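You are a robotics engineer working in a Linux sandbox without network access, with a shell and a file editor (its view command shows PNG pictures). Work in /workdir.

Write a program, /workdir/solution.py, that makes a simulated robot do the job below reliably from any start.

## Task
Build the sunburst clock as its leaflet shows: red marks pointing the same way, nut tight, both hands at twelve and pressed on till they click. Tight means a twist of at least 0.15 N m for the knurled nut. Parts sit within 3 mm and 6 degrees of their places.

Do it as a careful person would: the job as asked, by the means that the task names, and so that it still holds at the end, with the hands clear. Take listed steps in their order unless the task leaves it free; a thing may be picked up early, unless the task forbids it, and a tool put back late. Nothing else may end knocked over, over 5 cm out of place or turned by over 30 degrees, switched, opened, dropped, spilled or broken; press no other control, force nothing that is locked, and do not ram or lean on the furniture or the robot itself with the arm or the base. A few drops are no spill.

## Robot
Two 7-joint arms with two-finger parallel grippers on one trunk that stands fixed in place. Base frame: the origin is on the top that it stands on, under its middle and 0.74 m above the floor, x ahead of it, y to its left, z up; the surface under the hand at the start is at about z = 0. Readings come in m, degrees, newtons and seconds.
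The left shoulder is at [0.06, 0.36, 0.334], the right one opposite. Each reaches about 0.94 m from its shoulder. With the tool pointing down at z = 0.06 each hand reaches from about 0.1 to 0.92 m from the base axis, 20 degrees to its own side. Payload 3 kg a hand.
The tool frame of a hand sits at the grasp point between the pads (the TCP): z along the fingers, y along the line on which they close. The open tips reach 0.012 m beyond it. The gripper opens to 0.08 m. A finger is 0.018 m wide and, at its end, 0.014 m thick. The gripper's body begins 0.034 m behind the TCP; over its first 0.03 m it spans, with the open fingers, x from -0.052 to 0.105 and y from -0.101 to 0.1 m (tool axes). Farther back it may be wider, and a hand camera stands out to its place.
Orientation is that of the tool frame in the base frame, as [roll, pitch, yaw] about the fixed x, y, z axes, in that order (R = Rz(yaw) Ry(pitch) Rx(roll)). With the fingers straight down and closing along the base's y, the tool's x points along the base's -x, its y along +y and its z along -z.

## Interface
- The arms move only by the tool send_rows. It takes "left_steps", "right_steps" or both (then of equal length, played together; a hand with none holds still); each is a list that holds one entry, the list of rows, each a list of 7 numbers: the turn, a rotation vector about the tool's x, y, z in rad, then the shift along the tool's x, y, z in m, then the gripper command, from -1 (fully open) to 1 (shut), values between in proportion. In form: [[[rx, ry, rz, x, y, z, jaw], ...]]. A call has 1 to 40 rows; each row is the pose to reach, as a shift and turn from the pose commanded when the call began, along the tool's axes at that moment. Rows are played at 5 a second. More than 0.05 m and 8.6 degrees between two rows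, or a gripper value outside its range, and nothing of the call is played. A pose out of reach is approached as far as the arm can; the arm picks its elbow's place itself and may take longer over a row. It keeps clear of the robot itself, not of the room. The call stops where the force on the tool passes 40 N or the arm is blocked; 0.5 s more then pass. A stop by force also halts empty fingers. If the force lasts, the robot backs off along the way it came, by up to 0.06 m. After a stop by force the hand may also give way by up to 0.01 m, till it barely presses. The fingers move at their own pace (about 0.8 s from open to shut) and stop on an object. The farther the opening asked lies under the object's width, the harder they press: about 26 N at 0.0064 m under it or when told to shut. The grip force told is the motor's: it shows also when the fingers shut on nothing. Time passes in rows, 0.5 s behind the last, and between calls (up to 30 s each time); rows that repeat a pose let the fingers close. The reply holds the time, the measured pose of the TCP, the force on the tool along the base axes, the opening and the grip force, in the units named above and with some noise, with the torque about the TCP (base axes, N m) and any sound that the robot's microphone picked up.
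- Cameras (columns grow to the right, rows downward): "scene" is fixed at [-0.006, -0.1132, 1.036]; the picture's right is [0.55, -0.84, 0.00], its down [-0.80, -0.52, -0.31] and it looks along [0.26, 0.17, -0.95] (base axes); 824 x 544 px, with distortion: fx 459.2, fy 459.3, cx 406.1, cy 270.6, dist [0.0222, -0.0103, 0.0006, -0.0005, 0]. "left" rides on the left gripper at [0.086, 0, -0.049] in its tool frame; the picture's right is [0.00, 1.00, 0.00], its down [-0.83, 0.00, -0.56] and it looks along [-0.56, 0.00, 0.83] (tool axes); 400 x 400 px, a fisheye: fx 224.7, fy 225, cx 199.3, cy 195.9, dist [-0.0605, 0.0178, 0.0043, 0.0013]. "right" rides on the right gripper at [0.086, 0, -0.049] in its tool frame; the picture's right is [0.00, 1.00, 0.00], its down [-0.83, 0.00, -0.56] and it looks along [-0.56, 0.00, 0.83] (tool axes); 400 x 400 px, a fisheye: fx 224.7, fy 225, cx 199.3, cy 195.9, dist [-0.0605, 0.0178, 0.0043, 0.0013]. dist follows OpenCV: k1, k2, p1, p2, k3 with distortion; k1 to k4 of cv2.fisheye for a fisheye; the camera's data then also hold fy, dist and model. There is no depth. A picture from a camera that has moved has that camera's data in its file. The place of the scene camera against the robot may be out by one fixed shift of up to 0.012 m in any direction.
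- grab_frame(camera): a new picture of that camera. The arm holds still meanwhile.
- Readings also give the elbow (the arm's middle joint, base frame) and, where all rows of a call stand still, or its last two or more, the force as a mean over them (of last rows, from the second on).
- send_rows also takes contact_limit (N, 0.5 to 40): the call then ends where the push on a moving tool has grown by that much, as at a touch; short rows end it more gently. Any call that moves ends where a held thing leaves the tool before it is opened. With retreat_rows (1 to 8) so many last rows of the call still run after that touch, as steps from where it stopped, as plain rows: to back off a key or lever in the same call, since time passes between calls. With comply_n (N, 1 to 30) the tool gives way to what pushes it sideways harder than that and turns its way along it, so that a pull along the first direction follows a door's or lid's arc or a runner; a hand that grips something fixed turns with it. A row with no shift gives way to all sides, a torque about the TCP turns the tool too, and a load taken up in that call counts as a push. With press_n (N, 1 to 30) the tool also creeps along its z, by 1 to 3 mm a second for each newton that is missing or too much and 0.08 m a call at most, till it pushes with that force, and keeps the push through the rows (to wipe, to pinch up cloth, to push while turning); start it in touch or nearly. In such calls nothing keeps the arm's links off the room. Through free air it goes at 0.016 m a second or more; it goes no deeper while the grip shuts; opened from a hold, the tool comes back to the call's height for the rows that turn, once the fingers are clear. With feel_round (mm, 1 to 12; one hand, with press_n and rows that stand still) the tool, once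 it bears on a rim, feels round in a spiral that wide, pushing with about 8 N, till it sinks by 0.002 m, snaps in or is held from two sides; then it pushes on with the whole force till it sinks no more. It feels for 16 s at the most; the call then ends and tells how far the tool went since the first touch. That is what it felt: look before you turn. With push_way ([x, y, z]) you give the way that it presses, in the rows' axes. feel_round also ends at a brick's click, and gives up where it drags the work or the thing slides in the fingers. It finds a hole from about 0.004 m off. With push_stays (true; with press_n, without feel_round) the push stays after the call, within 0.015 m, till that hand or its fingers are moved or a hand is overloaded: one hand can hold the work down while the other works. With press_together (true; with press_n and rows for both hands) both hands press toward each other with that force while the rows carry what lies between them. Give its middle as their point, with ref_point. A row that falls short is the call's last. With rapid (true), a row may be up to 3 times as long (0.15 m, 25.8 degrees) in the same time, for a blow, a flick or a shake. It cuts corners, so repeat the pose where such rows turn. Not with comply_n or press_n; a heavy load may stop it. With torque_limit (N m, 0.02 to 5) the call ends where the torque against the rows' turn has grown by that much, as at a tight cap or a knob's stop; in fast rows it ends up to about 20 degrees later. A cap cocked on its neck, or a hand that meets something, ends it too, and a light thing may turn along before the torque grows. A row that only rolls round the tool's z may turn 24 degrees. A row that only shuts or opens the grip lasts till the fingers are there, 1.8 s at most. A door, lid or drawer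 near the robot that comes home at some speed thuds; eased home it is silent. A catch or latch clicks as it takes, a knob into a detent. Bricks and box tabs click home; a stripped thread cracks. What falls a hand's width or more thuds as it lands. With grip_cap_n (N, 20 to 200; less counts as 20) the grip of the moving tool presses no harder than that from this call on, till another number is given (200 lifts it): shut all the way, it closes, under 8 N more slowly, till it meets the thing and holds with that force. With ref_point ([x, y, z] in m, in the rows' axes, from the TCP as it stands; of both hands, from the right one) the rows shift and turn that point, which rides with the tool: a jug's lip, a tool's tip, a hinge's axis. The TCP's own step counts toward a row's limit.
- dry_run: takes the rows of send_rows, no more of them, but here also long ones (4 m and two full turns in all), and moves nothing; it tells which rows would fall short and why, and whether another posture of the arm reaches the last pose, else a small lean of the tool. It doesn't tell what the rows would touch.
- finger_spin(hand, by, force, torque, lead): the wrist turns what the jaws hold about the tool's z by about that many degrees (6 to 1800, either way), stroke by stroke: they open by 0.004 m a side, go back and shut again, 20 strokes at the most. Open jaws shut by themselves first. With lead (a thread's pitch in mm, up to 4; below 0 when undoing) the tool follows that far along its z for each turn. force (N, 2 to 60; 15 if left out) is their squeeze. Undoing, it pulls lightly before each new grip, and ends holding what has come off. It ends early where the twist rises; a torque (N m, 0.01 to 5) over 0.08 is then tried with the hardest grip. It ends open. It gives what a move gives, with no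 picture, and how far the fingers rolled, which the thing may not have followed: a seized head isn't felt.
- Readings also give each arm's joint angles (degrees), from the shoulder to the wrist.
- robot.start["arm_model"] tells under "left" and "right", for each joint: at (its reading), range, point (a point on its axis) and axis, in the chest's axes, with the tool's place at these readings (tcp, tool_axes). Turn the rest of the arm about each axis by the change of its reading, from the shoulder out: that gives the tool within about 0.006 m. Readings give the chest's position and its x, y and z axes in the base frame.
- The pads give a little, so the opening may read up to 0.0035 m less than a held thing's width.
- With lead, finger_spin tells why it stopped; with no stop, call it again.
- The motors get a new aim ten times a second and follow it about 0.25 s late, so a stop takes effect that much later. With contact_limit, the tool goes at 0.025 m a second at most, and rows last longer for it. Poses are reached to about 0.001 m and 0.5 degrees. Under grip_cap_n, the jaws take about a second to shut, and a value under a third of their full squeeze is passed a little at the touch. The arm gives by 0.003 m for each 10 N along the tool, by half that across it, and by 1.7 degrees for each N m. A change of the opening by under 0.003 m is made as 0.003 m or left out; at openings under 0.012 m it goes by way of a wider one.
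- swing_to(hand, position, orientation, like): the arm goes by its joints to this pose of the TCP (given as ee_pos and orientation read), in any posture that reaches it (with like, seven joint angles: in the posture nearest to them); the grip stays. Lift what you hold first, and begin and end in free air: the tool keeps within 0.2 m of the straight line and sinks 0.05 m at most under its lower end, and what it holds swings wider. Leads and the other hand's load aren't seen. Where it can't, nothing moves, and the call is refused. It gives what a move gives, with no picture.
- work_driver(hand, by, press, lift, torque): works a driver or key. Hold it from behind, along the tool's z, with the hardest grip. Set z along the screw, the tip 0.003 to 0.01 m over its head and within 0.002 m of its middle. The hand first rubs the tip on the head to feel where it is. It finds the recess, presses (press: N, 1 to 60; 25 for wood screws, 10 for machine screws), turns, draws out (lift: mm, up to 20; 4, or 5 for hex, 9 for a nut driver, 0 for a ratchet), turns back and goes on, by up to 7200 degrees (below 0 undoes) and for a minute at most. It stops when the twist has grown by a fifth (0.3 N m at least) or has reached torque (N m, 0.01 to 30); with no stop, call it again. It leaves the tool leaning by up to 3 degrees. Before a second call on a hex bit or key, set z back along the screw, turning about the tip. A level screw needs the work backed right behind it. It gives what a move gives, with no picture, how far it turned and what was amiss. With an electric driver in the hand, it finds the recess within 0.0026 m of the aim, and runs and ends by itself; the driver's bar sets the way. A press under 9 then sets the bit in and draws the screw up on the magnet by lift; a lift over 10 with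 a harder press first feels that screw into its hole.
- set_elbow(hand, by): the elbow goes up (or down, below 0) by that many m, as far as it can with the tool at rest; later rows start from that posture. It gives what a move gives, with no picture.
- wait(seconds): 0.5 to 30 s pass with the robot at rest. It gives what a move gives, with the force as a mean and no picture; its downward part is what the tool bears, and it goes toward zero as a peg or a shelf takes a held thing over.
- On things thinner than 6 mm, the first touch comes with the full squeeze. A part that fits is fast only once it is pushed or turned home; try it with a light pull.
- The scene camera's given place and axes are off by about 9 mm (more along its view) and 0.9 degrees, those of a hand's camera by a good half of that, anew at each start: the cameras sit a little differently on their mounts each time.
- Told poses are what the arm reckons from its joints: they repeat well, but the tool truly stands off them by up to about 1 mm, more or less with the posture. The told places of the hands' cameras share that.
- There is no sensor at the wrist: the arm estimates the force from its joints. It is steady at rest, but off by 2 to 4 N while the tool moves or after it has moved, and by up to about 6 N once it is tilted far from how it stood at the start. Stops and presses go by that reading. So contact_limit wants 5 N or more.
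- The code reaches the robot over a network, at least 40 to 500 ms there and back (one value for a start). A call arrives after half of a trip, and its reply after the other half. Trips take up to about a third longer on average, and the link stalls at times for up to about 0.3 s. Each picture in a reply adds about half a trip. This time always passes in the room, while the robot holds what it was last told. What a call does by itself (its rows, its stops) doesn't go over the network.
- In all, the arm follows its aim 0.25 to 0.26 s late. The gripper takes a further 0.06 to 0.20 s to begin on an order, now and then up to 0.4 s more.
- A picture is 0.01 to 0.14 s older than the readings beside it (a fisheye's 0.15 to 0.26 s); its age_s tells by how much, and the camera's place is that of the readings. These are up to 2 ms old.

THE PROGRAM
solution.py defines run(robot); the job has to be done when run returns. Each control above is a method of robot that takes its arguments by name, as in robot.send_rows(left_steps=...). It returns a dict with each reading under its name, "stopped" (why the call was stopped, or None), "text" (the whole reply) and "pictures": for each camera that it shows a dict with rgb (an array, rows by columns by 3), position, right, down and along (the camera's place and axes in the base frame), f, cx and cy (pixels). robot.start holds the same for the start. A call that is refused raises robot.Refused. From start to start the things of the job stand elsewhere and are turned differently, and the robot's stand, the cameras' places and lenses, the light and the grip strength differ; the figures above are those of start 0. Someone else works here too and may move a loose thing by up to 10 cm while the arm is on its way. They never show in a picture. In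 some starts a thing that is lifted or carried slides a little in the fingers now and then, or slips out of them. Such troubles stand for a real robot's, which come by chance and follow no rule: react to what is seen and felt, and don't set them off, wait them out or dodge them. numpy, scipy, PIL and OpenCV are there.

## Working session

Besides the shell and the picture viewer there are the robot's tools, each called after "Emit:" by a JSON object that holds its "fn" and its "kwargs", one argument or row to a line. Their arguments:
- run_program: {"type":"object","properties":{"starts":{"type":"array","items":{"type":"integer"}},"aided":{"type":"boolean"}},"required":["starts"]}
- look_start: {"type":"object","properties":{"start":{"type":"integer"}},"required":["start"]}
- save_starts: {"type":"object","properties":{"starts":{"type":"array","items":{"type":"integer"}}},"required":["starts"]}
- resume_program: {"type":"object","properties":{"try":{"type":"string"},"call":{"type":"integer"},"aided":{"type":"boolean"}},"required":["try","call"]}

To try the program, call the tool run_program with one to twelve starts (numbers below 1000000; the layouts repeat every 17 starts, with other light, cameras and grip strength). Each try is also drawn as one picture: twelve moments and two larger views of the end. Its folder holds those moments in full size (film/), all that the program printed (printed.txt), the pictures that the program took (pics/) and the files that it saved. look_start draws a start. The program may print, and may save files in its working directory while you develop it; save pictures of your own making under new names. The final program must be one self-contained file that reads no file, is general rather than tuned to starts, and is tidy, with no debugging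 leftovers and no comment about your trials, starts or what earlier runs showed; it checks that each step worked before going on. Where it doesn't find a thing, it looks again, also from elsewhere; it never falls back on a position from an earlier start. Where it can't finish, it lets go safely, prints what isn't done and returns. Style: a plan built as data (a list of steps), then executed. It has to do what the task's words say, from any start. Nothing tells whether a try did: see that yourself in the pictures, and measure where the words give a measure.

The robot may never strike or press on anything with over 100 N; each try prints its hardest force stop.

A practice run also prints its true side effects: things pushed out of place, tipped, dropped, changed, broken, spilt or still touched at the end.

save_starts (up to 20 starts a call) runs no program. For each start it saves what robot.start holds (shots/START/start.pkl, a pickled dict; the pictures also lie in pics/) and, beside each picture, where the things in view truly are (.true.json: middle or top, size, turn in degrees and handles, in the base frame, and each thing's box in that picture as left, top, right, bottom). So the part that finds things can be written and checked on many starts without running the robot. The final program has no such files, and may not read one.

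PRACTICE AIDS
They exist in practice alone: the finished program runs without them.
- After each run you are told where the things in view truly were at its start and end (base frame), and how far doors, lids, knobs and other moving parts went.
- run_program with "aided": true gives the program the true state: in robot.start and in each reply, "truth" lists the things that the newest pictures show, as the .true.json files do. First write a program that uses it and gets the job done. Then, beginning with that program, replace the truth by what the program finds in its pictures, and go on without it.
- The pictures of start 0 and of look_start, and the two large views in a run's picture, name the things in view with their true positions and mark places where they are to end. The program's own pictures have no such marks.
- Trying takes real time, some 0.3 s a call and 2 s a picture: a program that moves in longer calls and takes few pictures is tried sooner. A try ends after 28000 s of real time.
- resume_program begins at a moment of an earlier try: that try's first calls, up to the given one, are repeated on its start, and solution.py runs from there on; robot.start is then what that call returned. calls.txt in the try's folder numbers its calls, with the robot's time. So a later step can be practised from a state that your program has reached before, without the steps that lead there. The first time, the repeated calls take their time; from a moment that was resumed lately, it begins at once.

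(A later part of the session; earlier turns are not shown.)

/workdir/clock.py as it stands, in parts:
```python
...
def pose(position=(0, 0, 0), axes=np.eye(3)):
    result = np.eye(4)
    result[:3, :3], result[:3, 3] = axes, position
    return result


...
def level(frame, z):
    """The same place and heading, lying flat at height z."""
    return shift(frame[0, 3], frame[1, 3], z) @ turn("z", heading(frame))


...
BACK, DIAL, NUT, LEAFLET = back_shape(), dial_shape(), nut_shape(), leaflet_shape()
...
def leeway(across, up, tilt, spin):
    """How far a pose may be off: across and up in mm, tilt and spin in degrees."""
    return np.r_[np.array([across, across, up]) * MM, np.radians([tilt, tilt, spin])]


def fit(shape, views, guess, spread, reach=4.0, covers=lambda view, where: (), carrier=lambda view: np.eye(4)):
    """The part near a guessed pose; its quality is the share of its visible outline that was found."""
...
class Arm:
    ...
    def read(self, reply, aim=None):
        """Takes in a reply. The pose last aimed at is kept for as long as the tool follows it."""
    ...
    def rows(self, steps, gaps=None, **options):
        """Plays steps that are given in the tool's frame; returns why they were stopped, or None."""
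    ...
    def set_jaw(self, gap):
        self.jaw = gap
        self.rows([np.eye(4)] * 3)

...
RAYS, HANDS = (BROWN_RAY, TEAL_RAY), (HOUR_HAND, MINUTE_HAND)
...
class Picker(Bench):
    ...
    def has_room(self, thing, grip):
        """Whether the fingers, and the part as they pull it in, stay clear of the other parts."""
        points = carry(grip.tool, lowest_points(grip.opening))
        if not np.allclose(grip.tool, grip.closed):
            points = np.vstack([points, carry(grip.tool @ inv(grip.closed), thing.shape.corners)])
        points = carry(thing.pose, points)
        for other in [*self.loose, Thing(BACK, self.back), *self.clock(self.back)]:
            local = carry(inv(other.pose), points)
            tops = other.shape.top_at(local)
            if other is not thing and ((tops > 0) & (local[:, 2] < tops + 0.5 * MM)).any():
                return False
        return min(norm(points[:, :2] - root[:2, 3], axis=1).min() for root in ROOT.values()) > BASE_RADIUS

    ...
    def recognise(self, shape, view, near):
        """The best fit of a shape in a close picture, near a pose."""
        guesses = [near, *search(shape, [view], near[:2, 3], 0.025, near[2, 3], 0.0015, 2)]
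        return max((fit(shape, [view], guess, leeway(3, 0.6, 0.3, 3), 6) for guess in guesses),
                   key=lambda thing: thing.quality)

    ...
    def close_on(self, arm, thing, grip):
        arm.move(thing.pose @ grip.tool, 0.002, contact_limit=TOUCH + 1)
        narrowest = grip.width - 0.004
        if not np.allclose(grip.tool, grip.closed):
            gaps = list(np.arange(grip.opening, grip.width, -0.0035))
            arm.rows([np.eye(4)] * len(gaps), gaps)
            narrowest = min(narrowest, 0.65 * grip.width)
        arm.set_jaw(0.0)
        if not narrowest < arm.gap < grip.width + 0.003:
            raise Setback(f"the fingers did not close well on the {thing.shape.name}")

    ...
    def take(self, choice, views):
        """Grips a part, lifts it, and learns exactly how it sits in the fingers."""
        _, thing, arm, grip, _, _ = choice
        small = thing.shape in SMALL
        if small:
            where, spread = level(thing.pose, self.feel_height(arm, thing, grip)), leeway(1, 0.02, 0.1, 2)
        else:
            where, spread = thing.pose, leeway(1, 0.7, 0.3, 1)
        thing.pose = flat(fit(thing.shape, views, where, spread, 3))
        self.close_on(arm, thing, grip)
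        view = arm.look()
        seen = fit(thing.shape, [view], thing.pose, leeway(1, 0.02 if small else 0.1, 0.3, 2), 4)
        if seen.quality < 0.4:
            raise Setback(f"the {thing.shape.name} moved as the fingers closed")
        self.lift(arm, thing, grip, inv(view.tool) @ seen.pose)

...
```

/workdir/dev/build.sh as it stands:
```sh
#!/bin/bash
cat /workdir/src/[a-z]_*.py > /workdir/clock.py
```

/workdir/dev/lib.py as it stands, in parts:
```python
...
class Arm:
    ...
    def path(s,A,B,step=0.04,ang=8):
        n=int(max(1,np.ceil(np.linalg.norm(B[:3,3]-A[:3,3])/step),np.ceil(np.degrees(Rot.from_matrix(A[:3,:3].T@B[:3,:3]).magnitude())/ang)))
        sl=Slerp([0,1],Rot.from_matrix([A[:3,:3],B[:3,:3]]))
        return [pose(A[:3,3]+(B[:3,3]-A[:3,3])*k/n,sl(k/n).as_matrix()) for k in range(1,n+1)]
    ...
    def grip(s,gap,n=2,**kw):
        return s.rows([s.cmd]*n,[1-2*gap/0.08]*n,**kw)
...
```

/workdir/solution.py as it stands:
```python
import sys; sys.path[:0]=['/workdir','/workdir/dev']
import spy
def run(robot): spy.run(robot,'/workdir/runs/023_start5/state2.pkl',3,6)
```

```bash
cd /workdir && cut -c1-260 runs/034_start5/log.txt
```

```text
== 3 long brown ray at 8 call 0 t=0 real=0
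choice None
choice ('left', 'cost 21.1 drawback 18.4 yaw 30 tilt 45 x -41 open 40 parked -50.0', array([ 19.,   1.,  28., 165., -20.,  58.,  -6.]), array([204.05, 346.72,  10.51]))
   fit#5 recognise long brown ray q=0.74 n=90 d=[-0.85  0.03 -0.01  0.07 -0.   -0.17] at=[203.86 345.89  10.5 ]
   fit#5 recognise long brown ray q=0.74 n=90 d=[0.61 0.33 0.01 0.07 0.   0.55] at=[203.85 345.89  10.51]
   fit#5 recognise long brown ray q=0.34 n=90 d=[-0.43  0.02  0.03  0.02 -0.06  2.1 ] at=[205.65 357.64  10.54]
   fit#5 confirm short teal ray q=0.78 n=76 d=[-0.44 -0.41 -0.51 -0.04  0.02  0.03] at=[250.67 339.37  10.06]
 #6 approach l {'contact_limit': 8.0} z=43.2 F=[1.5, -2.2, 0.2] T=0.35 gap=0.0396/0.1 
   fit#8 approach long brown ray q=0.72 n=90 d=[ 0.26 -0.01 -0.02  0.01  0.04  0.07] at=[203.92 346.14  10.48]
 #9 close_on l {'contact_limit': 7.0} z=27.2 F=[0.6, -2.5, 0.2] T=0.15 gap=0.0396/0.1 
 #10 close_on l {'contact_limit': 7.0} z=27.2 F=[1.3, -3.0, -1.0] T=0.31 gap=0.0396/0.0 
   fit#14 recognise long brown ray q=0.23 n=78 d=[ 2.37  0.1   0.13  0.    0.01 -0.05] at=[182.01 347.16  10.61]
   fit#14 recognise long brown ray q=0.84 n=82 d=[-0.4  -0.71  0.65  0.01  0.15 -1.18] at=[179.2  356.82  11.13]
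   fit#14 recognise long brown ray q=0.28 n=85 d=[ 1.25  0.33  0.22  0.    0.02 -2.8 ] at=[176.11 367.88  10.69]
 #18 set_down l {'contact_limit': 8.0} z=29.0 F=[1.0, -2.1, 0.6] T=0.32 gap=0.0161/40.8 
 #19 set_down l {'contact_limit': 6.0} z=25.2 F=[1.4, -2.0, 0.7] T=0.28 gap=0.0161/40.9 
choice ('right', 'cost 3.8 drawback 0.0 yaw 180 tilt 0 x 0 open 32 parked -50.0', array([ 58.,  56.,  10.,  70., -10.,  55., -15.]), array([389.18, 319.62,  10.26]))
   fit#30 recognise long brown ray q=0.84 n=90 d=[-0.26  1.48 -0.37  0.    0.11  0.85] at=[387.68 319.52   9.89]
   fit#30 recognise long brown ray q=0.83 n=90 d=[-0.12 -0.01 -0.33  0.    0.11 -1.22] at=[387.68 319.5    9.93]
   fit#30 recognise long brown ray q=0.30 n=90 d=[-0.49 -0.92  0.42 -0.02 -0.07  3.17] at=[388.3  332.19  10.68]
   fit#30 confirm short teal ray q=0.88 n=76 d=[ 0.22  1.49 -0.11 -0.02  0.04  0.45] at=[341.99 326.9    9.83]
   fit#30 confirm short teal ray q=0.86 n=76 d=[ 0.55  0.68 -0.66 -0.01 -0.07  0.12] at=[435.63 313.83   9.12]
 #31 approach r {'contact_limit': 8.0} z=40.3 F=[1.6, 0.6, 1.0] T=0.14 gap=0.0319/0.0 
   fit#33 approach long brown ray q=0.74 n=90 d=[ 0.07 -0.29  0.33  0.03  0.02  0.14] at=[387.97 319.56  10.22]
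   fit#33 take long brown ray q=0.76 n=180 d=[-0.09  0.07  0.02 -0.01  0.11 -0.04] at=[387.89 319.48  10.24]
 #34 close_on r {'contact_limit': 7.0} z=24.9 F=[0.1, 0.3, -0.7] T=0.04 gap=0.0319/0.1 
   fit#37 take long brown ray q=0.80 n=84 d=[-0.1   0.13  0.05  0.03  0.08  0.08] at=[387.75 319.39  10.29]
   fit#42 fit_held long brown ray q=0.60 n=84 d=[ 0.31 -0.    0.1  -0.1  -0.4  -0.18] at=[-0.13  0.37 14.17]
   fit#42 fit_held long brown ray q=0.60 n=84 d=[ 0.3  -0.06  0.14 -0.54 -0.45 -0.19] at=[-0.12  0.32 14.14]
   fit#42 fit_held long brown ray q=0.33 n=84 d=[-2.23  0.03 -2.95  1.09  0.9  -0.06] at=[-2.58  0.42 13.21]
   fit#42 fit_held long brown ray q=0.60 n=84 d=[-4.66 -0.    4.07 -0.12 -0.46 -0.2 ] at=[-0.18  0.36 14.19]
   fit#42 fit_held long brown ray q=0.58 n=84 d=[ 0.26 -0.13 -3.8  -0.68 -0.46 -0.24] at=[-0.06  0.26 14.08]
   fit#42 fit_held long brown ray q=0.60 n=84 d=[ 0.27  0.01  4.12 -0.04 -0.48 -0.19] at=[-0.11  0.38 14.15]
   fit#42 fit_held long brown ray q=0.46 n=84 d=[ 4.42 -0.05 -3.51 -0.56 -2.2  -0.22] at=[ 0.78  0.35 13.8 ]
   fit#42 fit_held long brown ray q=0.35 n=85 d=[ 1.84  0.08  2.33 -0.86 -2.58 -0.36] at=[ 3.32  0.45 15.96]
   fit#42 fit_held long brown ray q=0.31 n=71 d=[ 0.29 -0.28 -1.93 -0.47 -0.59  1.29] at=[-4.43  0.11 14.91]
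   fit#42 fit_held long brown ray q=0.25 n=77 d=[-0.15 -0.08 -0.95  0.24  0.84  0.66] at=[-2.63  0.3  14.74]
   fit#42 fit_held long brown ray q=0.29 n=84 d=[-2.62  0.5   1.17  1.98  7.38 -0.11] at=[ 1.28  0.88 13.67]
   fit#42 fit_held long brown ray q=0.36 n=85 d=[-2.73  0.29  1.11  1.49  1.16 -0.47] at=[ 2.16  0.66 13.5 ]
   fit#42 fit_held long brown ray q=0.49 n=84 d=[ 3.08 -0.02 -0.21  0.1  -4.9   0.04] at=[-1.97  0.36 14.84]
   fit#42 fit_held long brown ray q=0.41 n=83 d=[  2.67  -0.26   0.53  -0.27 -11.02  -0.37] at=[-0.81  0.12 14.22]
   fit#42 fit_held long brown ray q=0.22 n=85 d=[-0.12 -0.06 -0.03  0.05  0.02 -0.47] at=[ 2.83  0.32 13.64]
   fit#42 fit_held long brown ray q=0.53 n=38 d=[-0.33 -0.06  1.76  0.46 -2.64 -0.35] at=[ 2.82  0.31 11.56]
   fit#42 fit_held long brown ray q=0.19 n=64 d=[-0.12 -2.72  0.08  2.71  0.37 -2.14] at=[-0.98 -2.14 14.2 ]
   fit#42 fit_held long brown ray q=0.19 n=67 d=[-0.84 -2.01  0.61  0.88  0.05 -1.99] at=[ 0.26 -1.9  13.66]
   fit#42 fit_held long brown ray q=0.19 n=81 d=[-0.53 -1.7   0.53 -1.42 -0.14 -2.37] at=[ 0.32 -1.46 13.75]
   fit#42 fit_held long brown ray q=0.17 n=84 d=[-0.15 -0.96  0.43 -1.38  0.09 -1.76] at=[ 0.25 -0.62 13.85]
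   fit#42 fit_held long brown ray q=0.17 n=84 d=[ 1.63  1.18 -0.77  0.15 -3.36  0.49] at=[-1.65  1.35 15.05]
   fit#42 fit_held long brown ray q=0.20 n=71 d=[-0.86  1.28  0.54 -0.44 -1.49  2.62] at=[ 0.54  1.88 13.73]
   fit#42 fit_held long brown ray q=0.17 n=69 d=[ 0.27  2.58 -0.19 -0.43  1.7   5.67] at=[-1.29  2.67 14.46]
   fit#42 fit_held long brown ray q=0.16 n=61 d=[ 1.96  0.6  -0.59  0.13  0.95  1.77] at=[-2.02 -0.11 14.87]
   fit#42 see_back clock back q=0.89 n=249 d=[-1.42 -1.04 -0.32  0.11  0.13  0.3 ] at=[293.13  64.53  -0.01]
 #43 lower r {'contact_limit': 8.0} z=42.9 F=[-0.3, 1.3, -0.2] T=0.13 gap=0.025/40.6 
   fit#45 fit_held long brown ray q=0.64 n=84 d=[-0.54  0.03  0.3   0.14  0.45  0.11] at=[ 0.4   0.4  13.87]
   fit#45 see_back clock back q=0.90 n=163 d=[-0.03  0.02  0.29  0.16 -0.03 -0.04] at=[293.12  64.56   0.28]
 #47 lower r {'contact_limit': 6.0} z=32.6 F=[2.4, 0.1, -0.3] T=0.12 gap=0.025/40.9 ['stopped in row 11 (right hand): the force on the tool changed by as much as was asked; the commanded pose now ']
   offset [ 0.08 -0.01 -0.13  0.16  0.34  0.06]
   offset [ 0.08 -0.01 -0.13  0.16  0.34  0.06]
   offset [ 0.08 -0.01 -0.13  0.16  0.34  0.06]
   fit#51 see_back clock back q=0.90 n=243 d=[-0.12 -0.15 -0.27 -0.06 -0.12 -0.02] at=[292.96  64.46   0.01]
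   fit#51 in_place long brown ray q=0.84 n=90 d=[ 0.36 -0.28  0.51 -0.12 -0.2  -0.2 ] at=[273.96 150.71  18.69]
== 4 short teal ray at 2 call 51 t=239.5 real=67
choice ('left', 'cost 2.6 drawback 0.0 yaw 180 tilt 0 x 0 open 32 parked -50.0', array([ 16.,   6.,  -8., 160.,   3.,  15.,  89.]), array([435.63, 313.83,   9.12]))
   fit#58 recognise short teal ray q=0.99 n=76 d=[-0.06 -0.5   0.61  0.   -0.08 -0.13] at=[436.12 313.72   9.74]
   fit#58 recognise short teal ray q=0.99 n=76 d=[-0.1  -0.51  0.64  0.   -0.07 -2.09] at=[436.12 313.69   9.76]
   fit#58 recognise short teal ray q=0.25 n=76 d=[ 0.76 -0.77 -0.06 -0.02 -0.07  0.43] at=[434.8  299.64   9.06]
 #59 approach l {'contact_limit': 8.0} z=40.0 F=[3.4, 0.0, 3.0] T=-0.11 gap=0.0319/0.1 
   fit#61 approach short teal ray q=0.96 n=76 d=[-0.12 -0.01  0.62  0.02 -0.1   0.01] at=[436.11 313.59  10.36]
   fit#61 take short teal ray q=0.98 n=152 d=[-0.18 -0.    0.08  0.02 -0.02 -0.  ] at=[436.1  313.42  10.45]
 #62 close_on l {'contact_limit': 7.0} z=24.4 F=[1.2, -0.2, 3.7] T=-0.17 gap=0.0319/0.1 
   fit#65 take short teal ray q=0.97 n=70 d=[ 0.05 -0.37  0.04 -0.   -0.06 -0.1 ] at=[436.47 313.42  10.49]
   fit#70 fit_held short teal ray q=1.00 n=70 d=[ 0.08 -0.01 -0.13  0.09 -0.23  0.01] at=[-1.03 -0.14 14.02]
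   fit#70 see_back clock back q=0.91 n=279 d=[ 1.08  1.74  0.06  0.02 -0.22 -0.2 ] at=[294.51  65.79   0.07]
 #71 lower l {'contact_limit': 8.0} z=43.3 F=[-1.6, 0.3, 1.3] T=-0.08 gap=0.025/40.7 
   fit#73 fit_held short teal ray q=1.00 n=70 d=[-0.2   0.04  0.08  0.17  0.06  0.01] at=[-0.82 -0.1  13.94]
   fit#73 see_back clock back q=0.96 n=193 d=[ 0.14  0.16  0.39 -0.08 -0.02  0.02] at=[294.69  65.91   0.46]
 #75 lower l {'contact_limit': 6.0} z=32.7 F=[0.7, 0.2, 4.3] T=-0.02 gap=0.025/41.2 
   offset [ 0.14 -0.25 -0.07  0.06  0.05 -0.04]
   offset [ 0.14 -0.25 -0.07  0.06  0.05 -0.04]
   offset [ 0.14 -0.25 -0.07  0.06  0.05 -0.04]
   fit#79 see_back clock back q=0.95 n=278 d=[ 0.14 -0.34 -0.3   0.08  0.01  0.03] at=[294.72  65.54   0.15]
   fit#79 in_place short teal ray q=1.00 n=76 d=[ 0.02 -0.12 -0.09  0.25 -0.   -0.17] at=[313.59 -20.43  18.04]
== 5 short teal ray at 6 call 79 t=278.1 real=109
choice ('right', 'cost 3.9 drawback 0.0 yaw 180 tilt 0 x 0 open 32 parked -50.0', array([ 46.,  58.,  31.,  74., -32.,  57.,   1.]), array([341.99, 326.9 ,   9.83]))
   fit#88 recognise short teal ray q=0.99 n=76 d=[-0.26 -0.51 -0.02  0.01  0.03 -0.09] at=[342.45 326.57   9.81]
   fit#88 recognise short teal ray q=0.97 n=76 d=[-0.26 -0.5  -0.03  0.01  0.03 -0.98] at=[342.45 326.57   9.8 ]
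   fit#88 recognise short teal ray q=0.25 n=76 d=[ 0.61  0.2  -0.15 -0.01 -0.11  1.69] at=[340.61 311.27   9.68]
 #89 approach r {'contact_limit': 8.0} z=38.6 F=[-0.5, 1.3, 0.2] T=0.22 gap=0.0319/0.0 
   fit#91 approach short teal ray q=0.88 n=76 d=[-0.28  0.09  0.27  0.01  0.13  0.07] at=[342.32 326.3   10.09]
   fit#91 take short teal ray q=0.93 n=152 d=[ 0.02 -0.04  0.01  0.03  0.15 -0.03] at=[342.36 326.32  10.1 ]
 #92 close_on r {'contact_limit': 7.0} z=23.1 F=[-1.0, 0.9, 0.7] T=0.2 gap=0.0319/0.1 
   fit#95 take short teal ray q=0.85 n=73 d=[ 0.11 -0.34  0.08  0.05  0.03 -0.19] at=[342.71 326.38  10.18]
   fit#100 fit_held short teal ray q=0.93 n=73 d=[ 0.09  0.06 -0.1  -0.01 -0.26  0.07] at=[-0.27  0.29 12.67]
   fit#100 see_back clock back q=0.86 n=218 d=[-0.94 -1.1  -0.42 -0.05  0.27  0.09] at=[293.5   64.77  -0.26]
 #101 lower r {'contact_limit': 8.0} z=41.0 F=[0.2, 1.8, -0.5] T=0.3 gap=0.0257/40.9 
 #102 lower r {'contact_limit': 8.0} z=42.5 F=[-0.2, 1.0, -0.6] T=0.21 gap=0.0257/41.2 
   fit#104 fit_held short teal ray q=0.94 n=72 d=[-0.19 -0.01  0.04  0.36  0.07 -0.05] at=[-0.08  0.29 12.63]
   fit#104 see_back clock back q=0.77 n=126 d=[ 0.3  -0.37  0.34  0.12  0.05  0.1 ] at=[293.67  64.33   0.08]
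 #106 lower r {'contact_limit': 6.0} z=31.3 F=[1.7, 1.6, -0.7] T=0.2 gap=0.0257/41.1 
   offset [-0.13 -0.37 -0.06 -0.   -0.15 -0.35]
   offset [-0.13 -0.37 -0.06 -0.   -0.15 -0.35]
   offset [-0.13 -0.37 -0.06 -0.   -0.15 -0.35]
   fit#110 see_back clock back q=0.84 n=211 d=[-0.15  0.03 -0.16 -0.01 -0.07 -0.15] at=[293.53  64.4   -0.08]
   fit#110 in_place short teal ray q=1.00 n=76 d=[-0.2   0.13 -0.34  0.6   0.43 -0.12] at=[209.8   90.6   17.87]
== 6 short teal ray at 10 call 110 t=319.0 real=150
choice None
choice ('right', 'cost 10.5 drawback 5.3 yaw 168 tilt 0 x 22 open 31 parked 45.0', array([ 58.,  56.,  24.,  73., -24.,  56.,  19.]), array([250.67, 339.37,  10.06]))
 #115 swing_to REFUSED it found no way there; nothing moved
 #117 swing_to REFUSED it found no way there; nothing moved
 #119 swing_to REFUSED it found no way there; nothing moved
 #121 swing_to REFUSED it found no way there; nothing moved
choice None
choice ('right', 'cost 12.9 drawback 9.9 yaw -168 tilt 20 x -41 open 30 parked -50.0', array([ 56.,  37.,  17., 115., -11.,  12., -14.]), array([250.67, 339.37,  10.06]))
   fit#128 recognise short teal ray q=0.86 n=76 d=[ 0.56  0.94 -0.37 -0.    0.07  0.19] at=[249.85 340.09   9.69]
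   fit#128 recognise short teal ray q=0.86 n=76 d=[ 2.22 -0.29 -0.35 -0.01  0.06 -0.17] at=[249.84 340.     9.72]
   fit#128 recognise short teal ray q=0.28 n=76 d=[ 0.47 -0.11 -0.05 -0.   -0.12  0.81] at=[247.48 323.93  10.01]
 #129 approach r {'contact_limit': 8.0} z=42.1 F=[2.3, 2.0, -1.9] T=0.2 gap=0.0317/0.2 
   fit#131 approach short teal ray q=0.89 n=76 d=[0.38 0.32 0.11 0.   0.03 0.  ] at=[249.61 340.52   9.79]
 #132 close_on r {'contact_limit': 7.0} z=26.6 F=[2.4, 0.4, -1.7] T=0.23 gap=0.0317/0.1 
   fit#136 recognise short teal ray q=0.44 n=48 d=[ 5.89 -0.84  1.32  0.03  0.32  0.1 ] at=[242.05 346.75  11.11]
   fit#136 recognise short teal ray q=0.58 n=57 d=[ 0.6  -2.1  -0.07 -0.05  0.76 -3.29] at=[240.47 365.59   9.72]
   fit#136 recognise short teal ray q=0.61 n=46 d=[ 3.36 -0.43  0.96  0.    0.29 -2.41] at=[241.6  351.72  10.76]
 #140 set_down r {'contact_limit': 8.0} z=29.8 F=[2.7, 0.4, -1.3] T=0.27 gap=0.0158/40.6 
 #141 set_down r {'contact_limit': 6.0} z=25.0 F=[3.2, 1.9, -1.6] T=0.32 gap=0.0158/40.6 
choice ('left', 'cost 2.5 drawback 0.0 yaw 180 tilt 0 x 0 open 32 parked -50.0', array([ 13.,   5.,  -6., 160.,   2.,  15.,  90.]), array([436.09, 312.83,  10.39]))
   fit#151 recognise short teal ray q=1.00 n=76 d=[ 8.54 -0.57 -0.03  0.    0.04 -0.86] at=[437.56 321.26  10.37]
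   fit#151 recognise short teal ray q=1.00 n=76 d=[ 0.97  0.14 -0.11 -0.    0.01  0.2 ] at=[437.57 321.31  10.29]
   fit#151 recognise short teal ray q=0.26 n=76 d=[ 2.91 -0.11 -0.29  0.   -0.1  -0.36] at=[435.61 305.45  10.1 ]
 #152 approach l {'contact_limit': 8.0} z=41.0 F=[-0.2, -0.1, 1.1] T=-0.08 gap=0.0319/0.0 
   fit#154 approach short teal ray q=1.00 n=76 d=[ 0.32 -0.03  0.03 -0.    0.04  0.06] at=[437.63 321.57  10.4 ]
   fit#154 take short teal ray q=1.00 n=152 d=[-0.14  0.01  0.04 -0.01  0.07 -0.03] at=[437.6  321.43  10.44]
 #155 close_on l {'contact_limit': 7.0} z=24.7 F=[1.8, -1.0, 3.5] T=0.0 gap=0.0319/0.0 
   fit#158 take short teal ray q=0.97 n=71 d=[-0.03 -0.13  0.02  0.01 -0.18 -0.13] at=[437.73 321.38  10.45]
   fit#162 fit_held short teal ray q=1.00 n=71 d=[ 0.22 -0.   -0.15 -0.06 -0.21  0.04] at=[-0.09  0.34 14.09]
   fit#162 see_back clock back q=0.89 n=253 d=[-0.37  0.88 -0.02  0.05  0.01 -0.1 ] at=[293.45  65.35  -0.09]
 #163 lower l {'contact_limit': 8.0} z=43.9 F=[-0.3, -1.3, 1.2] T=-0.02 gap=0.025/41.4 
   fit#165 fit_held short teal ray q=1.00 n=70 d=[ 0.07  0.03 -0.1   0.08 -0.18 -0.1 ] at=[-0.16  0.37 14.19]
   fit#165 see_back clock back q=0.94 n=186 d=[-0.7   0.36  0.55 -0.1  -0.09 -0.58] at=[292.89  65.9    0.46]
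 #167 lower l {'contact_limit': 6.0} z=38.5 F=[-1.2, -1.1, 2.7] T=-0.1 gap=0.0252/41.1 ['stopped in row 7 (left hand): the force on the tool changed by as much as was asked; the commanded pose now li']
   offset [ 0.01 -0.57  5.57 -0.22 -0.08 -0.3 ]
 #168 lower l {'press_n': 8} z=32.5 F=[0.8, -0.8, 7.6] T=0.06 gap=0.025/40.8 
   offset [-0.48 -0.54  0.57 -0.22 -0.08 -0.2 ]
   offset [-0.48 -0.54  0.57 -0.22 -0.08 -0.2 ]
   fit#173 see_back clock back q=0.86 n=259 d=[-0.05 -0.9  -0.6  -0.02  0.1   0.07] at=[292.56  65.06  -0.14]
   fit#173 in_place short teal ray q=1.00 n=76 d=[-0.08 -0.02 -0.27 -0.28 -0.03 -0.37] at=[358.07 123.74  17.48]
== end call 173 t=407.7 real=228
```

View /workdir/runs/034_start5/film.png

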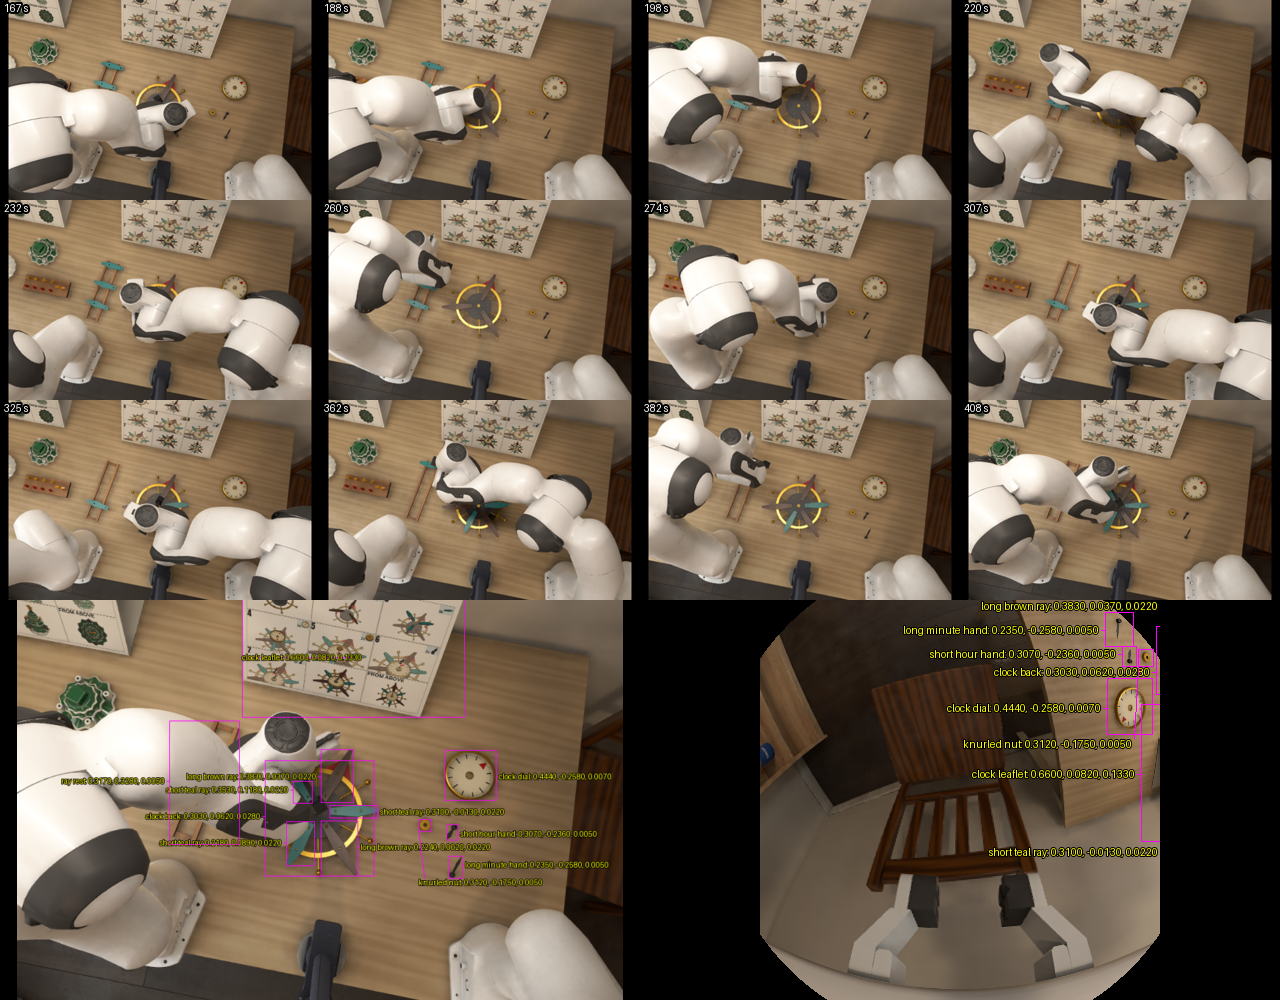

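```bash
cd /workdir && python - <<'EOF'
p='src/g_grip.py'; s=open(p).read()
s=s.replace('''        seen = fit(thing.shape, [view], thing.pose, leeway(1, 0.02 if small else 0.1, 0.3, 2), 4)
        if seen.quality < 0.4:
''','''        spread = leeway(1, 0.02 if small else 0.1, 0.3, 2)
        seen = fit(thing.shape, [view], thing.pose, spread, 4)
        if seen.quality < 0.55:
            slid = level(self.recognise(thing.shape, view, thing.pose).pose, thing.pose[2, 3])
            slid = fit(thing.shape, [view], slid, spread, 3)
            seen = slid if slid.quality > seen.quality + 0.1 and thing.shape is not NUT else seen
        if seen.quality < 0.4:
''')
s=s.replace('''        narrowest = grip.width - 0.004
        if not np.allclose(grip.tool, grip.closed):
            gaps = list(np.arange(grip.opening, grip.width, -0.0035))
            arm.rows([np.eye(4)] * len(gaps), gaps)
            narrowest = min(narrowest, 0.65 * grip.width)
        arm.set_jaw(0.0)
        if not narrowest < arm.gap < grip.width + 0.003:
''','''        if not np.allclose(grip.tool, grip.closed):
            gaps = list(np.arange(grip.opening, grip.width, -0.0035))
            arm.rows([np.eye(4)] * len(gaps), gaps)
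        arm.set_jaw(0.0)
        if not -(0.007 if thing.shape in RAYS else 0.004) < arm.gap - grip.width < 0.003:
''')
open(p,'w').write(s)
EOF
bash dev/build.sh; cp clock.py solution.py; python -c "import solution"
```

```text
(no output)
```

Emit:
{"fn": "run_program", "kwargs": {
  "starts": [19,20]
}}

```text
start 19: the program ran to its end; ended at 721 s after 476 calls; force stops 0; side effects: none; picture: runs/035_start19/film.png
truly, at the start (base frame, m): clock back middle [0.297, 0.061, 0.028], turned -180.0 degrees; long brown ray middle [0.262, 0.316, 0.014], turned 90.0 degrees; long brown ray middle [0.356, 0.318, 0.014], turned 92.0 degrees; long brown ray middle [0.449, 0.321, 0.014], turned 94.0 degrees; short teal ray middle [0.309, 0.303, 0.014], turned 90.0 degrees; short teal ray middle [0.403, 0.306, 0.014], turned 92.0 degrees; short teal ray middle [0.497, 0.308, 0.014], turned 94.0 degrees; clock dial middle [0.482, -0.256, 0.007], turned -32.0 degrees; knurled nut middle [0.448, -0.119, 0.005], turned 104.0 degrees; short hour hand middle [0.268, -0.18, 0.005], turned -62.0 degrees; long minute hand middle [0.271, -0.303, 0.005], turned 158.0 degrees; clock leaflet middle [0.674, -0.01, 0.133], turned -90.0 degrees; medium tree tier middle [0.445, 0.585, 0.031], turned -108.0 degrees; star middle [0.29, 0.45, 0.035], turned -90.0 degrees; yellow peg light middle [0.309, 0.497, 0.025], turned -150.0 degrees; yellow peg light middle [0.309, 0.533, 0.025], turned 170.0 degrees
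truly, at the end (base frame, m): clock back middle [0.297, 0.062, 0.028], turned 180.0 degrees; long brown ray middle [0.378, 0.119, 0.022], turned 30.0 degrees; long brown ray middle [0.216, 0.12, 0.022], turned 150.0 degrees; long brown ray middle [0.296, -0.021, 0.022], turned -90.0 degrees; short teal ray middle [0.298, 0.153, 0.022], turned 90.0 degrees; short teal ray middle [0.228, 0.033, 0.022], turned -150.0 degrees; short teal ray middle [0.366, 0.033, 0.022], turned -30.0 degrees; clock dial middle [0.297, 0.073, 0.032], turned 179.0 degrees; knurled nut middle [0.297, 0.072, 0.033], turned -23.0 degrees; short hour hand middle [0.297, 0.058, 0.044], turned 179.0 degrees; long minute hand middle [0.297, 0.051, 0.053], turned -180.0 degrees; yellow peg light middle [0.309, 0.533, 0.025], turned 170.0 degrees; medium tree tier middle [0.445, 0.585, 0.031], turned -108.0 degrees; yellow peg light middle [0.309, 0.497, 0.025], turned -150.0 degrees; red peg light middle [0.271, 0.497, 0.025], turned -150.0 degrees
The clock is built.

start 20: the program ran to its end; ended at 898 s after 489 calls; force stops 0; side effects: none; picture: runs/035_start20/film.png
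truly, at the start (base frame, m): clock back middle [0.239, 0.096, 0.028], turned -7.0 degrees; long brown ray middle [0.244, 0.328, 0.014], turned 101.0 degrees; long brown ray middle [0.335, 0.348, 0.014], turned 103.0 degrees; long brown ray middle [0.426, 0.369, 0.014], turned 105.0 degrees; short teal ray middle [0.292, 0.324, 0.014], turned 101.0 degrees; short teal ray middle [0.384, 0.345, 0.014], turned 103.0 degrees; short teal ray middle [0.475, 0.366, 0.014], turned 105.0 degrees; clock dial middle [0.401, -0.168, 0.007], turned 105.0 degrees; short hour hand middle [0.267, -0.169, 0.005], turned -173.0 degrees; long minute hand middle [0.311, -0.267, 0.005], turned -97.0 degrees; clock leaflet middle [0.674, 0.04, 0.133], turned -90.0 degrees; ray rest middle [0.357, 0.344, 0.005], turned -77.0 degrees; star middle [0.29, 0.5, 0.035], turned -90.0 degrees; yellow peg light middle [0.309, 0.547, 0.025], turned -150.0 degrees; medium tree tier middle [0.445, 0.635, 0.031], turned -108.0 degrees; yellow peg light middle [0.309, 0.583, 0.025], turned 170.0 degrees
truly, at the end (base frame, m): clock back middle [0.238, 0.099, 0.028], turned -7.0 degrees; long brown ray middle [0.15, 0.053, 0.022], turned -157.0 degrees; long brown ray middle [0.312, 0.033, 0.022], turned -37.0 degrees; long brown ray middle [0.248, 0.182, 0.022], turned 83.0 degrees; short teal ray middle [0.173, 0.137, 0.022], turned 143.0 degrees; short teal ray middle [0.227, 0.01, 0.022], turned -97.0 degrees; short teal ray middle [0.309, 0.12, 0.022], turned 23.0 degrees; clock dial middle [0.237, 0.089, 0.032], turned -8.0 degrees; knurled nut middle [0.236, 0.089, 0.033], turned -97.0 degrees; short hour hand middle [0.238, 0.103, 0.044], turned -6.0 degrees; long minute hand middle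 [0.239, 0.11, 0.053], turned -6.0 degrees; yellow peg light middle [0.309, 0.547, 0.025], turned -150.0 degrees; medium tree tier middle [0.445, 0.635, 0.031], turned -108.0 degrees; star middle [0.29, 0.5, 0.035], turned -90.0 degrees; peg block middle [0.29, 0.575, 0.008], turned -90.0 degrees
The clock is built.
```

View /workdir/runs/035_start19/film.png

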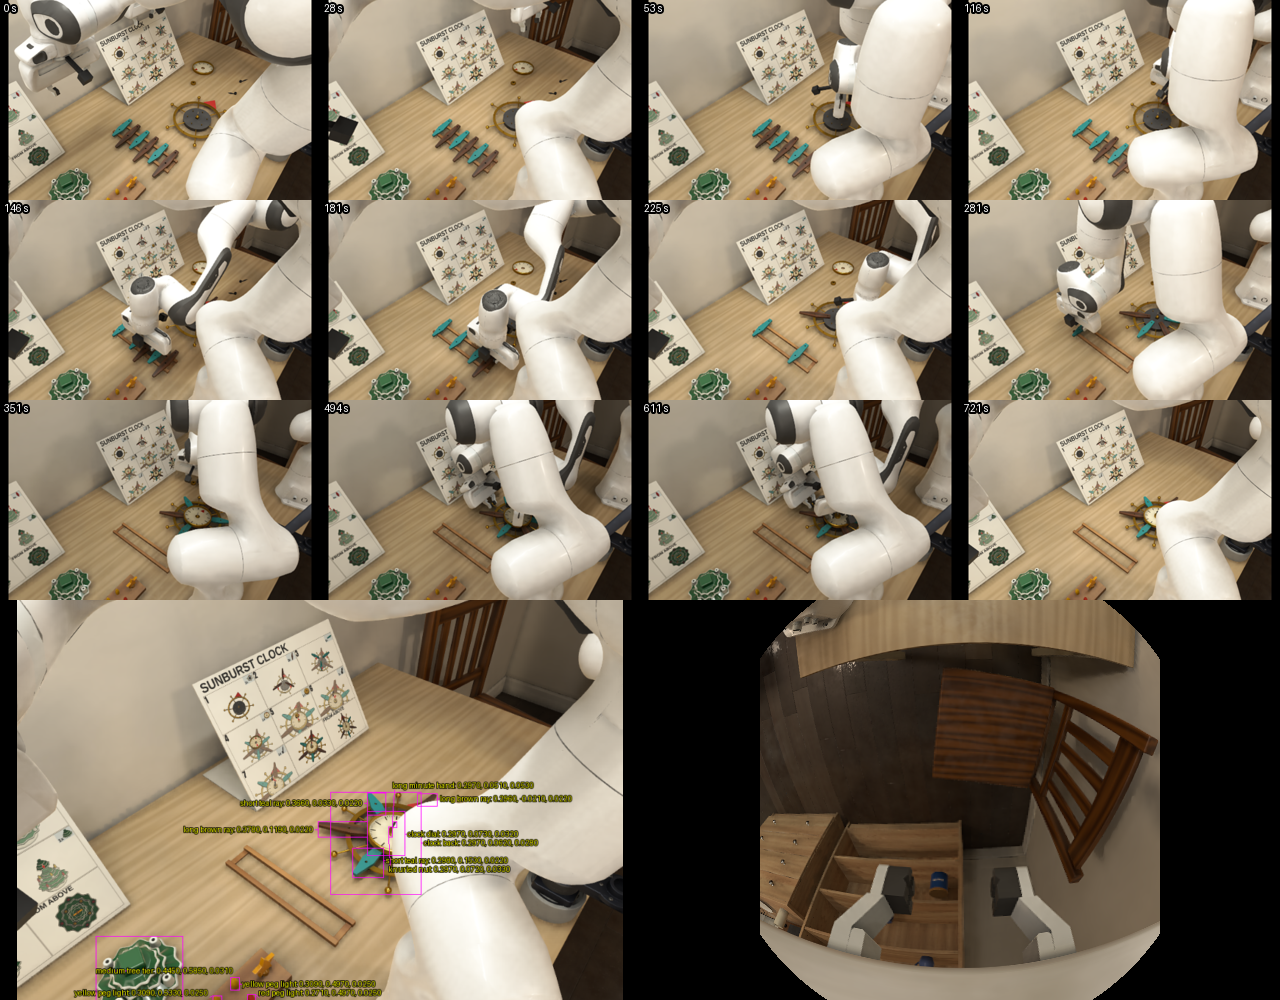

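```bash
cd /workdir; ls runs/035_start19 runs/035_start19/film | head -40; cat runs/035_start20/printed.txt; tail -5 runs/035_start20/calls.txt | cut -c1-300; grep -c heard runs/035_start20/calls.txt
```

```text
runs/035_start19:
calls.txt
film
film.png
pics
printed.txt
solution.py

runs/035_start19/film:
00_0s.png
01_28s.png
02_53s.png
03_116s.png
04_146s.png
05_181s.png
06_225s.png
07_281s.png
08_351s.png
09_494s.png
10_611s.png
11_721s.png
The clock is built.
483 890.7 s send_rows
484 891.8 s send_rows
485 892.1 s grab_frame
486 894.7 s swing_to
487 897.5 s swing_to
0
```

```bash
cd /workdir && cat > solution.py <<'EOF'
import sys; sys.path[:0]=['/workdir','/workdir/dev']
import spy
def run(robot): spy.run(robot)
EOF
mkdir -p dev/keep; cp clock.py dev/keep/clock_035.py
```

```text
(no output)
```

Emit:
{"fn": "run_program", "kwargs": {
  "starts": [17,18,21,22],
  "aided": true
}}

```text
start 17: the program ran to its end; ended at 890 s after 494 calls; force stops 0; side effects: none; picture: runs/036_start17/film.png
truly, at the start (base frame, m): clock back middle [0.25, -0.027, 0.028], turned 96.0 degrees; long brown ray middle [0.166, 0.268, 0.014], turned 89.0 degrees; long brown ray middle [0.26, 0.27, 0.014], turned 91.0 degrees; long brown ray middle [0.353, 0.272, 0.014], turned 93.0 degrees; short teal ray middle [0.213, 0.255, 0.014], turned 89.0 degrees; short teal ray middle [0.307, 0.257, 0.014], turned 91.0 degrees; short teal ray middle [0.401, 0.26, 0.014], turned 93.0 degrees; clock dial middle [0.284, -0.364, 0.007], turned 48.0 degrees; knurled nut middle [0.221, -0.244, 0.005], turned 174.0 degrees; short hour hand middle [0.002, -0.122, 0.005], turned 16.0 degrees; long minute hand middle [0.052, -0.217, 0.005], turned -55.0 degrees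; clock leaflet middle [0.518, -0.062, 0.133], turned -88.0 degrees; tree leaflet middle [0.574, 0.68, 0.133], turned -90.0 degrees; medium tree tier middle [0.345, 0.535, 0.031], turned -108.0 degrees; ray rest middle [0.281, 0.262, 0.005], turned -89.0 degrees
truly, at the end (base frame, m): clock back middle [0.251, -0.027, 0.028], turned 95.0 degrees; long brown ray middle [0.314, -0.103, 0.022], turned -55.0 degrees; long brown ray middle [0.301, 0.059, 0.022], turned 65.0 degrees; long brown ray middle [0.168, -0.034, 0.022], turned -175.0 degrees; short teal ray middle [0.227, -0.098, 0.022], turned -115.0 degrees; short teal ray middle [0.216, 0.04, 0.022], turned 125.0 degrees; short teal ray middle [0.34, -0.02, 0.022], turned 5.0 degrees; clock dial middle [0.261, -0.026, 0.032], turned 95.0 degrees; knurled nut middle [0.261, -0.026, 0.033], turned -36.0 degrees; short hour hand middle [0.247, -0.027, 0.044], turned 94.0 degrees; long minute hand middle [0.24, -0.028, 0.053], turned 95.0 degrees; tree leaflet middle [0.574, 0.68, 0.133], turned -90.0 degrees; tree base middle [0.235, 0.7, 0.026], turned -90.0 degrees; small tree tier middle [0.39, 0.81, 0.03], turned -70.0 degrees; medium tree tier middle [0.345, 0.535, 0.031], turned -108.0 degrees
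done 1845 s

start 18: the program ran to its end; ended at 1086 s after 669 calls; force stops 7, the hardest at 56 N; side effects: chair was pushed out of place; picture: runs/036_start18/film.png
truly, at the start (base frame, m): clock back middle [0.351, 0.135, 0.028], turned -98.0 degrees; long brown ray middle [0.247, 0.404, 0.014], turned 97.0 degrees; long brown ray middle [0.339, 0.419, 0.014], turned 99.0 degrees; long brown ray middle [0.431, 0.434, 0.014], turned 101.0 degrees; short teal ray middle [0.295, 0.398, 0.014], turned 97.0 degrees; short teal ray middle [0.388, 0.413, 0.014], turned 99.0 degrees; short teal ray middle [0.48, 0.428, 0.014], turned 101.0 degrees; clock dial middle [0.409, -0.141, 0.007], turned -68.0 degrees; knurled nut middle [0.284, -0.172, 0.005], turned -100.0 degrees; short hour hand middle [0.234, -0.076, 0.005], turned 9.0 degrees; long minute hand middle [0.079, -0.2, 0.005], turned 18.0 degrees; clock leaflet middle [0.615, 0.105, 0.133], turned -90.0 degrees; ray rest middle [0.361, 0.413, 0.005], turned -81.0 degrees; star middle [0.24, 0.55, 0.035], turned -90.0 degrees; yellow peg light middle [0.259, 0.597, 0.025], turned -150.0 degrees; red peg light middle [0.221, 0.597, 0.025], turned -150.0 degrees
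truly, at the end (base frame, m): clock back middle [0.349, 0.134, 0.028], turned -98.0 degrees; long brown ray middle [0.302, 0.222, 0.022], turned 113.0 degrees; long brown ray middle [0.281, 0.061, 0.022], turned -128.0 degrees; long brown ray middle [0.431, 0.123, 0.022], turned -7.0 degrees; short teal ray middle [0.387, 0.198, 0.022], turned 53.0 degrees; short teal ray middle [0.26, 0.146, 0.022], turned 172.0 degrees; short teal ray middle [0.369, 0.061, 0.022], turned -68.0 degrees; clock dial middle [0.338, 0.135, 0.032], turned -98.0 degrees; knurled nut middle [0.338, 0.135, 0.033], turned -137.0 degrees; short hour hand middle [0.352, 0.133, 0.044], turned -99.0 degrees; long minute hand middle [0.36, 0.137, 0.053], turned -85.0 degrees; yellow peg light middle [0.259, 0.669, 0.025], turned 130.0 degrees; yellow peg light middle [0.259, 0.705, 0.025], turned 90.0 degrees; yellow peg light middle [0.259, 0.633, 0.025], turned 170.0 degrees; medium tree tier middle [0.395, 0.685, 0.031], turned -108.0 degrees; red peg light middle [0.221, 0.669, 0.025], turned 130.0 degrees
long brown ray at 8: the fingers did not close well on the long brown ray
long brown ray at 8: the left arm did not get there (out of reach)
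minute hand at twelve: the minute hand is not at its place
minute hand at twelve: the right arm was stopped (stopped (right hand): the force on the tool passed its limit at 56 N (the readings are from after the stop); the commanded pose is now the measured one)
minute hand at twelve: the right arm was stopped (stopped (right hand): the force on the tool passed its limit at 40 N (the readings are from after the stop); the commanded pose is now the measured one)
minute hand at twelve: the right arm was stopped (stopped (right hand): the force on the tool passed its limit at 40 N (the readings are from after the stop); the commanded pose is now the measured one)
minute hand at twelve: the right arm was stopped (stopped (right hand): the force on the tool passed its limit at 40 N (the readings are from after the stop); the commanded pose is now the measured one)
minute hand at twelve: the right arm was stopped (stopped (right hand): the force on the tool passed its limit at 44 N (the readings are from after the stop); the commanded pose is now the measured one)
minute hand at twelve: the right arm was stopped (stopped (right hand): the force on the tool passed its limit at 40 N (the readings are from after the stop); the commanded pose is now the measured one)
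minute hand at twelve: the right arm was stopped (stopped (right hand): the force on the tool passed its limit at 46 N (the readings are from after the stop); the commanded pose is now the measured one)
GAVE UP at minute hand at twelve

start 21: the program ran to its end; ended at 995 s after 642 calls; force stops 3, the hardest at 45 N; side effects: clock minute on the floor; picture: runs/036_start21/film.png
truly, at the start (base frame, m): clock back middle [0.301, -0.004, 0.028], turned 174.0 degrees; long brown ray middle [0.239, 0.26, 0.014], turned 79.0 degrees; long brown ray middle [0.331, 0.246, 0.014], turned 81.0 degrees; long brown ray middle [0.423, 0.232, 0.014], turned 83.0 degrees; short teal ray middle [0.282, 0.239, 0.014], turned 79.0 degrees; short teal ray middle [0.375, 0.225, 0.014], turned 81.0 degrees; short teal ray middle [0.468, 0.211, 0.014], turned 83.0 degrees; clock dial middle [0.382, -0.277, 0.007], turned -78.0 degrees; knurled nut middle [0.09, -0.115, 0.005], turned 69.0 degrees; short hour hand middle [0.033, -0.252, 0.005], turned 112.0 degrees; long minute hand middle [0.271, -0.383, 0.005], turned -70.0 degrees; clock leaflet middle [0.568, -0.084, 0.133], turned -90.0 degrees; tree leaflet middle [0.574, 0.68, 0.133], turned -90.0 degrees; medium tree tier middle [0.345, 0.535, 0.031], turned -108.0 degrees; ray rest middle [0.35, 0.234, 0.005], turned -99.0 degrees
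truly, at the end (base frame, m): clock back middle [0.3, -0.003, 0.028], turned 174.0 degrees; long brown ray middle [0.388, 0.045, 0.022], turned 23.0 degrees; long brown ray middle [0.227, 0.063, 0.022], turned 143.0 degrees; long brown ray middle [0.292, -0.086, 0.022], turned -97.0 degrees; short teal ray middle [0.229, -0.025, 0.022], turned -157.0 degrees; short teal ray middle [0.311, 0.086, 0.022], turned 84.0 degrees; short teal ray middle [0.367, -0.04, 0.022], turned -36.0 degrees; clock dial middle [0.302, 0.007, 0.032], turned 173.0 degrees; knurled nut middle [0.302, 0.007, 0.033], turned -69.0 degrees; short hour hand middle [0.3, -0.007, 0.044], turned 174.0 degrees; tree leaflet middle [0.574, 0.68, 0.133], turned -90.0 degrees; tree base middle [0.235, 0.7, 0.026], turned -90.0 degrees; small tree tier middle [0.39, 0.81, 0.03], turned -70.0 degrees; medium tree tier middle [0.345, 0.535, 0.031], turned -108.0 degrees; yellow peg light middle [0.209, 0.555, 0.025], turned 90.0 degrees
minute hand at twelve: the right arm found no free way
minute hand at twelve: the right arm found no free way
minute hand at twelve: the right arm found no free way
minute hand at twelve: the right arm found no free way
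minute hand at twelve: the right arm found no free way
While recovering: the right arm found no free way
minute hand at twelve: the right arm was stopped (stopped (right hand): the force on the tool passed its limit at 40 N (the readings are from after the stop); the commanded pose is now the measured one)
minute hand at twelve: the right arm was stopped (stopped (right hand): the force on the tool passed its limit at 40 N (the readings are from after the stop); the commanded pose is now the measured one)
minute hand at twelve: the right arm was stopped (stopped (right hand): the force on the tool passed its limit at 45 N (the readings are from after the stop); the commanded pose is now the measured one)
GAVE UP at minute hand at twelve

start 22: the program ran to its end; ended at 846 s after 536 calls; force stops 0; side effects: none; picture: runs/036_start22/film.png
truly, at the start (base frame, m): clock back middle [0.304, 0.062, 0.028], turned -107.0 degrees; long brown ray middle [0.205, 0.352, 0.014], turned 80.0 degrees; long brown ray middle [0.298, 0.339, 0.014], turned 82.0 degrees; long brown ray middle [0.39, 0.326, 0.014], turned 84.0 degrees; short teal ray middle [0.249, 0.332, 0.014], turned 80.0 degrees; short teal ray middle [0.342, 0.319, 0.014], turned 82.0 degrees; short teal ray middle [0.435, 0.306, 0.014], turned 84.0 degrees; clock dial middle [0.444, -0.258, 0.007], turned -133.0 degrees; knurled nut middle [0.312, -0.175, 0.005], turned -1.0 degrees; short hour hand middle [0.307, -0.236, 0.005], turned 68.0 degrees; long minute hand middle [0.235, -0.258, 0.005], turned -110.0 degrees; clock leaflet middle [0.66, 0.082, 0.133], turned -91.0 degrees; ray rest middle [0.317, 0.328, 0.005], turned -98.0 degrees; star middle [0.29, 0.5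, 0.035], turned -90.0 degrees; yellow peg light middle [0.309, 0.547, 0.025], turned -150.0 degrees; medium tree tier middle [0.445, 0.635, 0.031], turned -108.0 degrees
truly, at the end (base frame, m): clock back middle [0.303, 0.062, 0.028], turned -108.0 degrees; long brown ray middle [0.273, 0.157, 0.022], turned 102.0 degrees; long brown ray middle [0.224, 0.002, 0.022], turned -138.0 degrees; long brown ray middle [0.382, 0.037, 0.022], turned -18.0 degrees; short teal ray middle [0.353, 0.12, 0.022], turned 42.0 degrees; short teal ray middle [0.217, 0.09, 0.022], turned 162.0 degrees; short teal ray middle [0.31, -0.013, 0.022], turned -78.0 degrees; clock dial middle [0.293, 0.066, 0.032], turned -108.0 degrees; knurled nut middle [0.293, 0.065, 0.033], turned -60.0 degrees; short hour hand middle [0.306, 0.061, 0.044], turned -108.0 degrees; long minute hand middle [0.313, 0.059, 0.053], turned -108.0 degrees; yellow peg light middle [0.309, 0.583, 0.025], turned 170.0 degrees; yellow peg light middle [0.309, 0.547, 0.025], turned -150.0 degrees; medium tree tier middle [0.445, 0.635, 0.031], turned -108.0 degrees; red peg light middle [0.271, 0.547, 0.025], turned -150.0 degrees; star middle [0.29, 0.5, 0.035], turned -90.0 degrees
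short teal ray at 10: the right arm found no free way
done 1798 s
```

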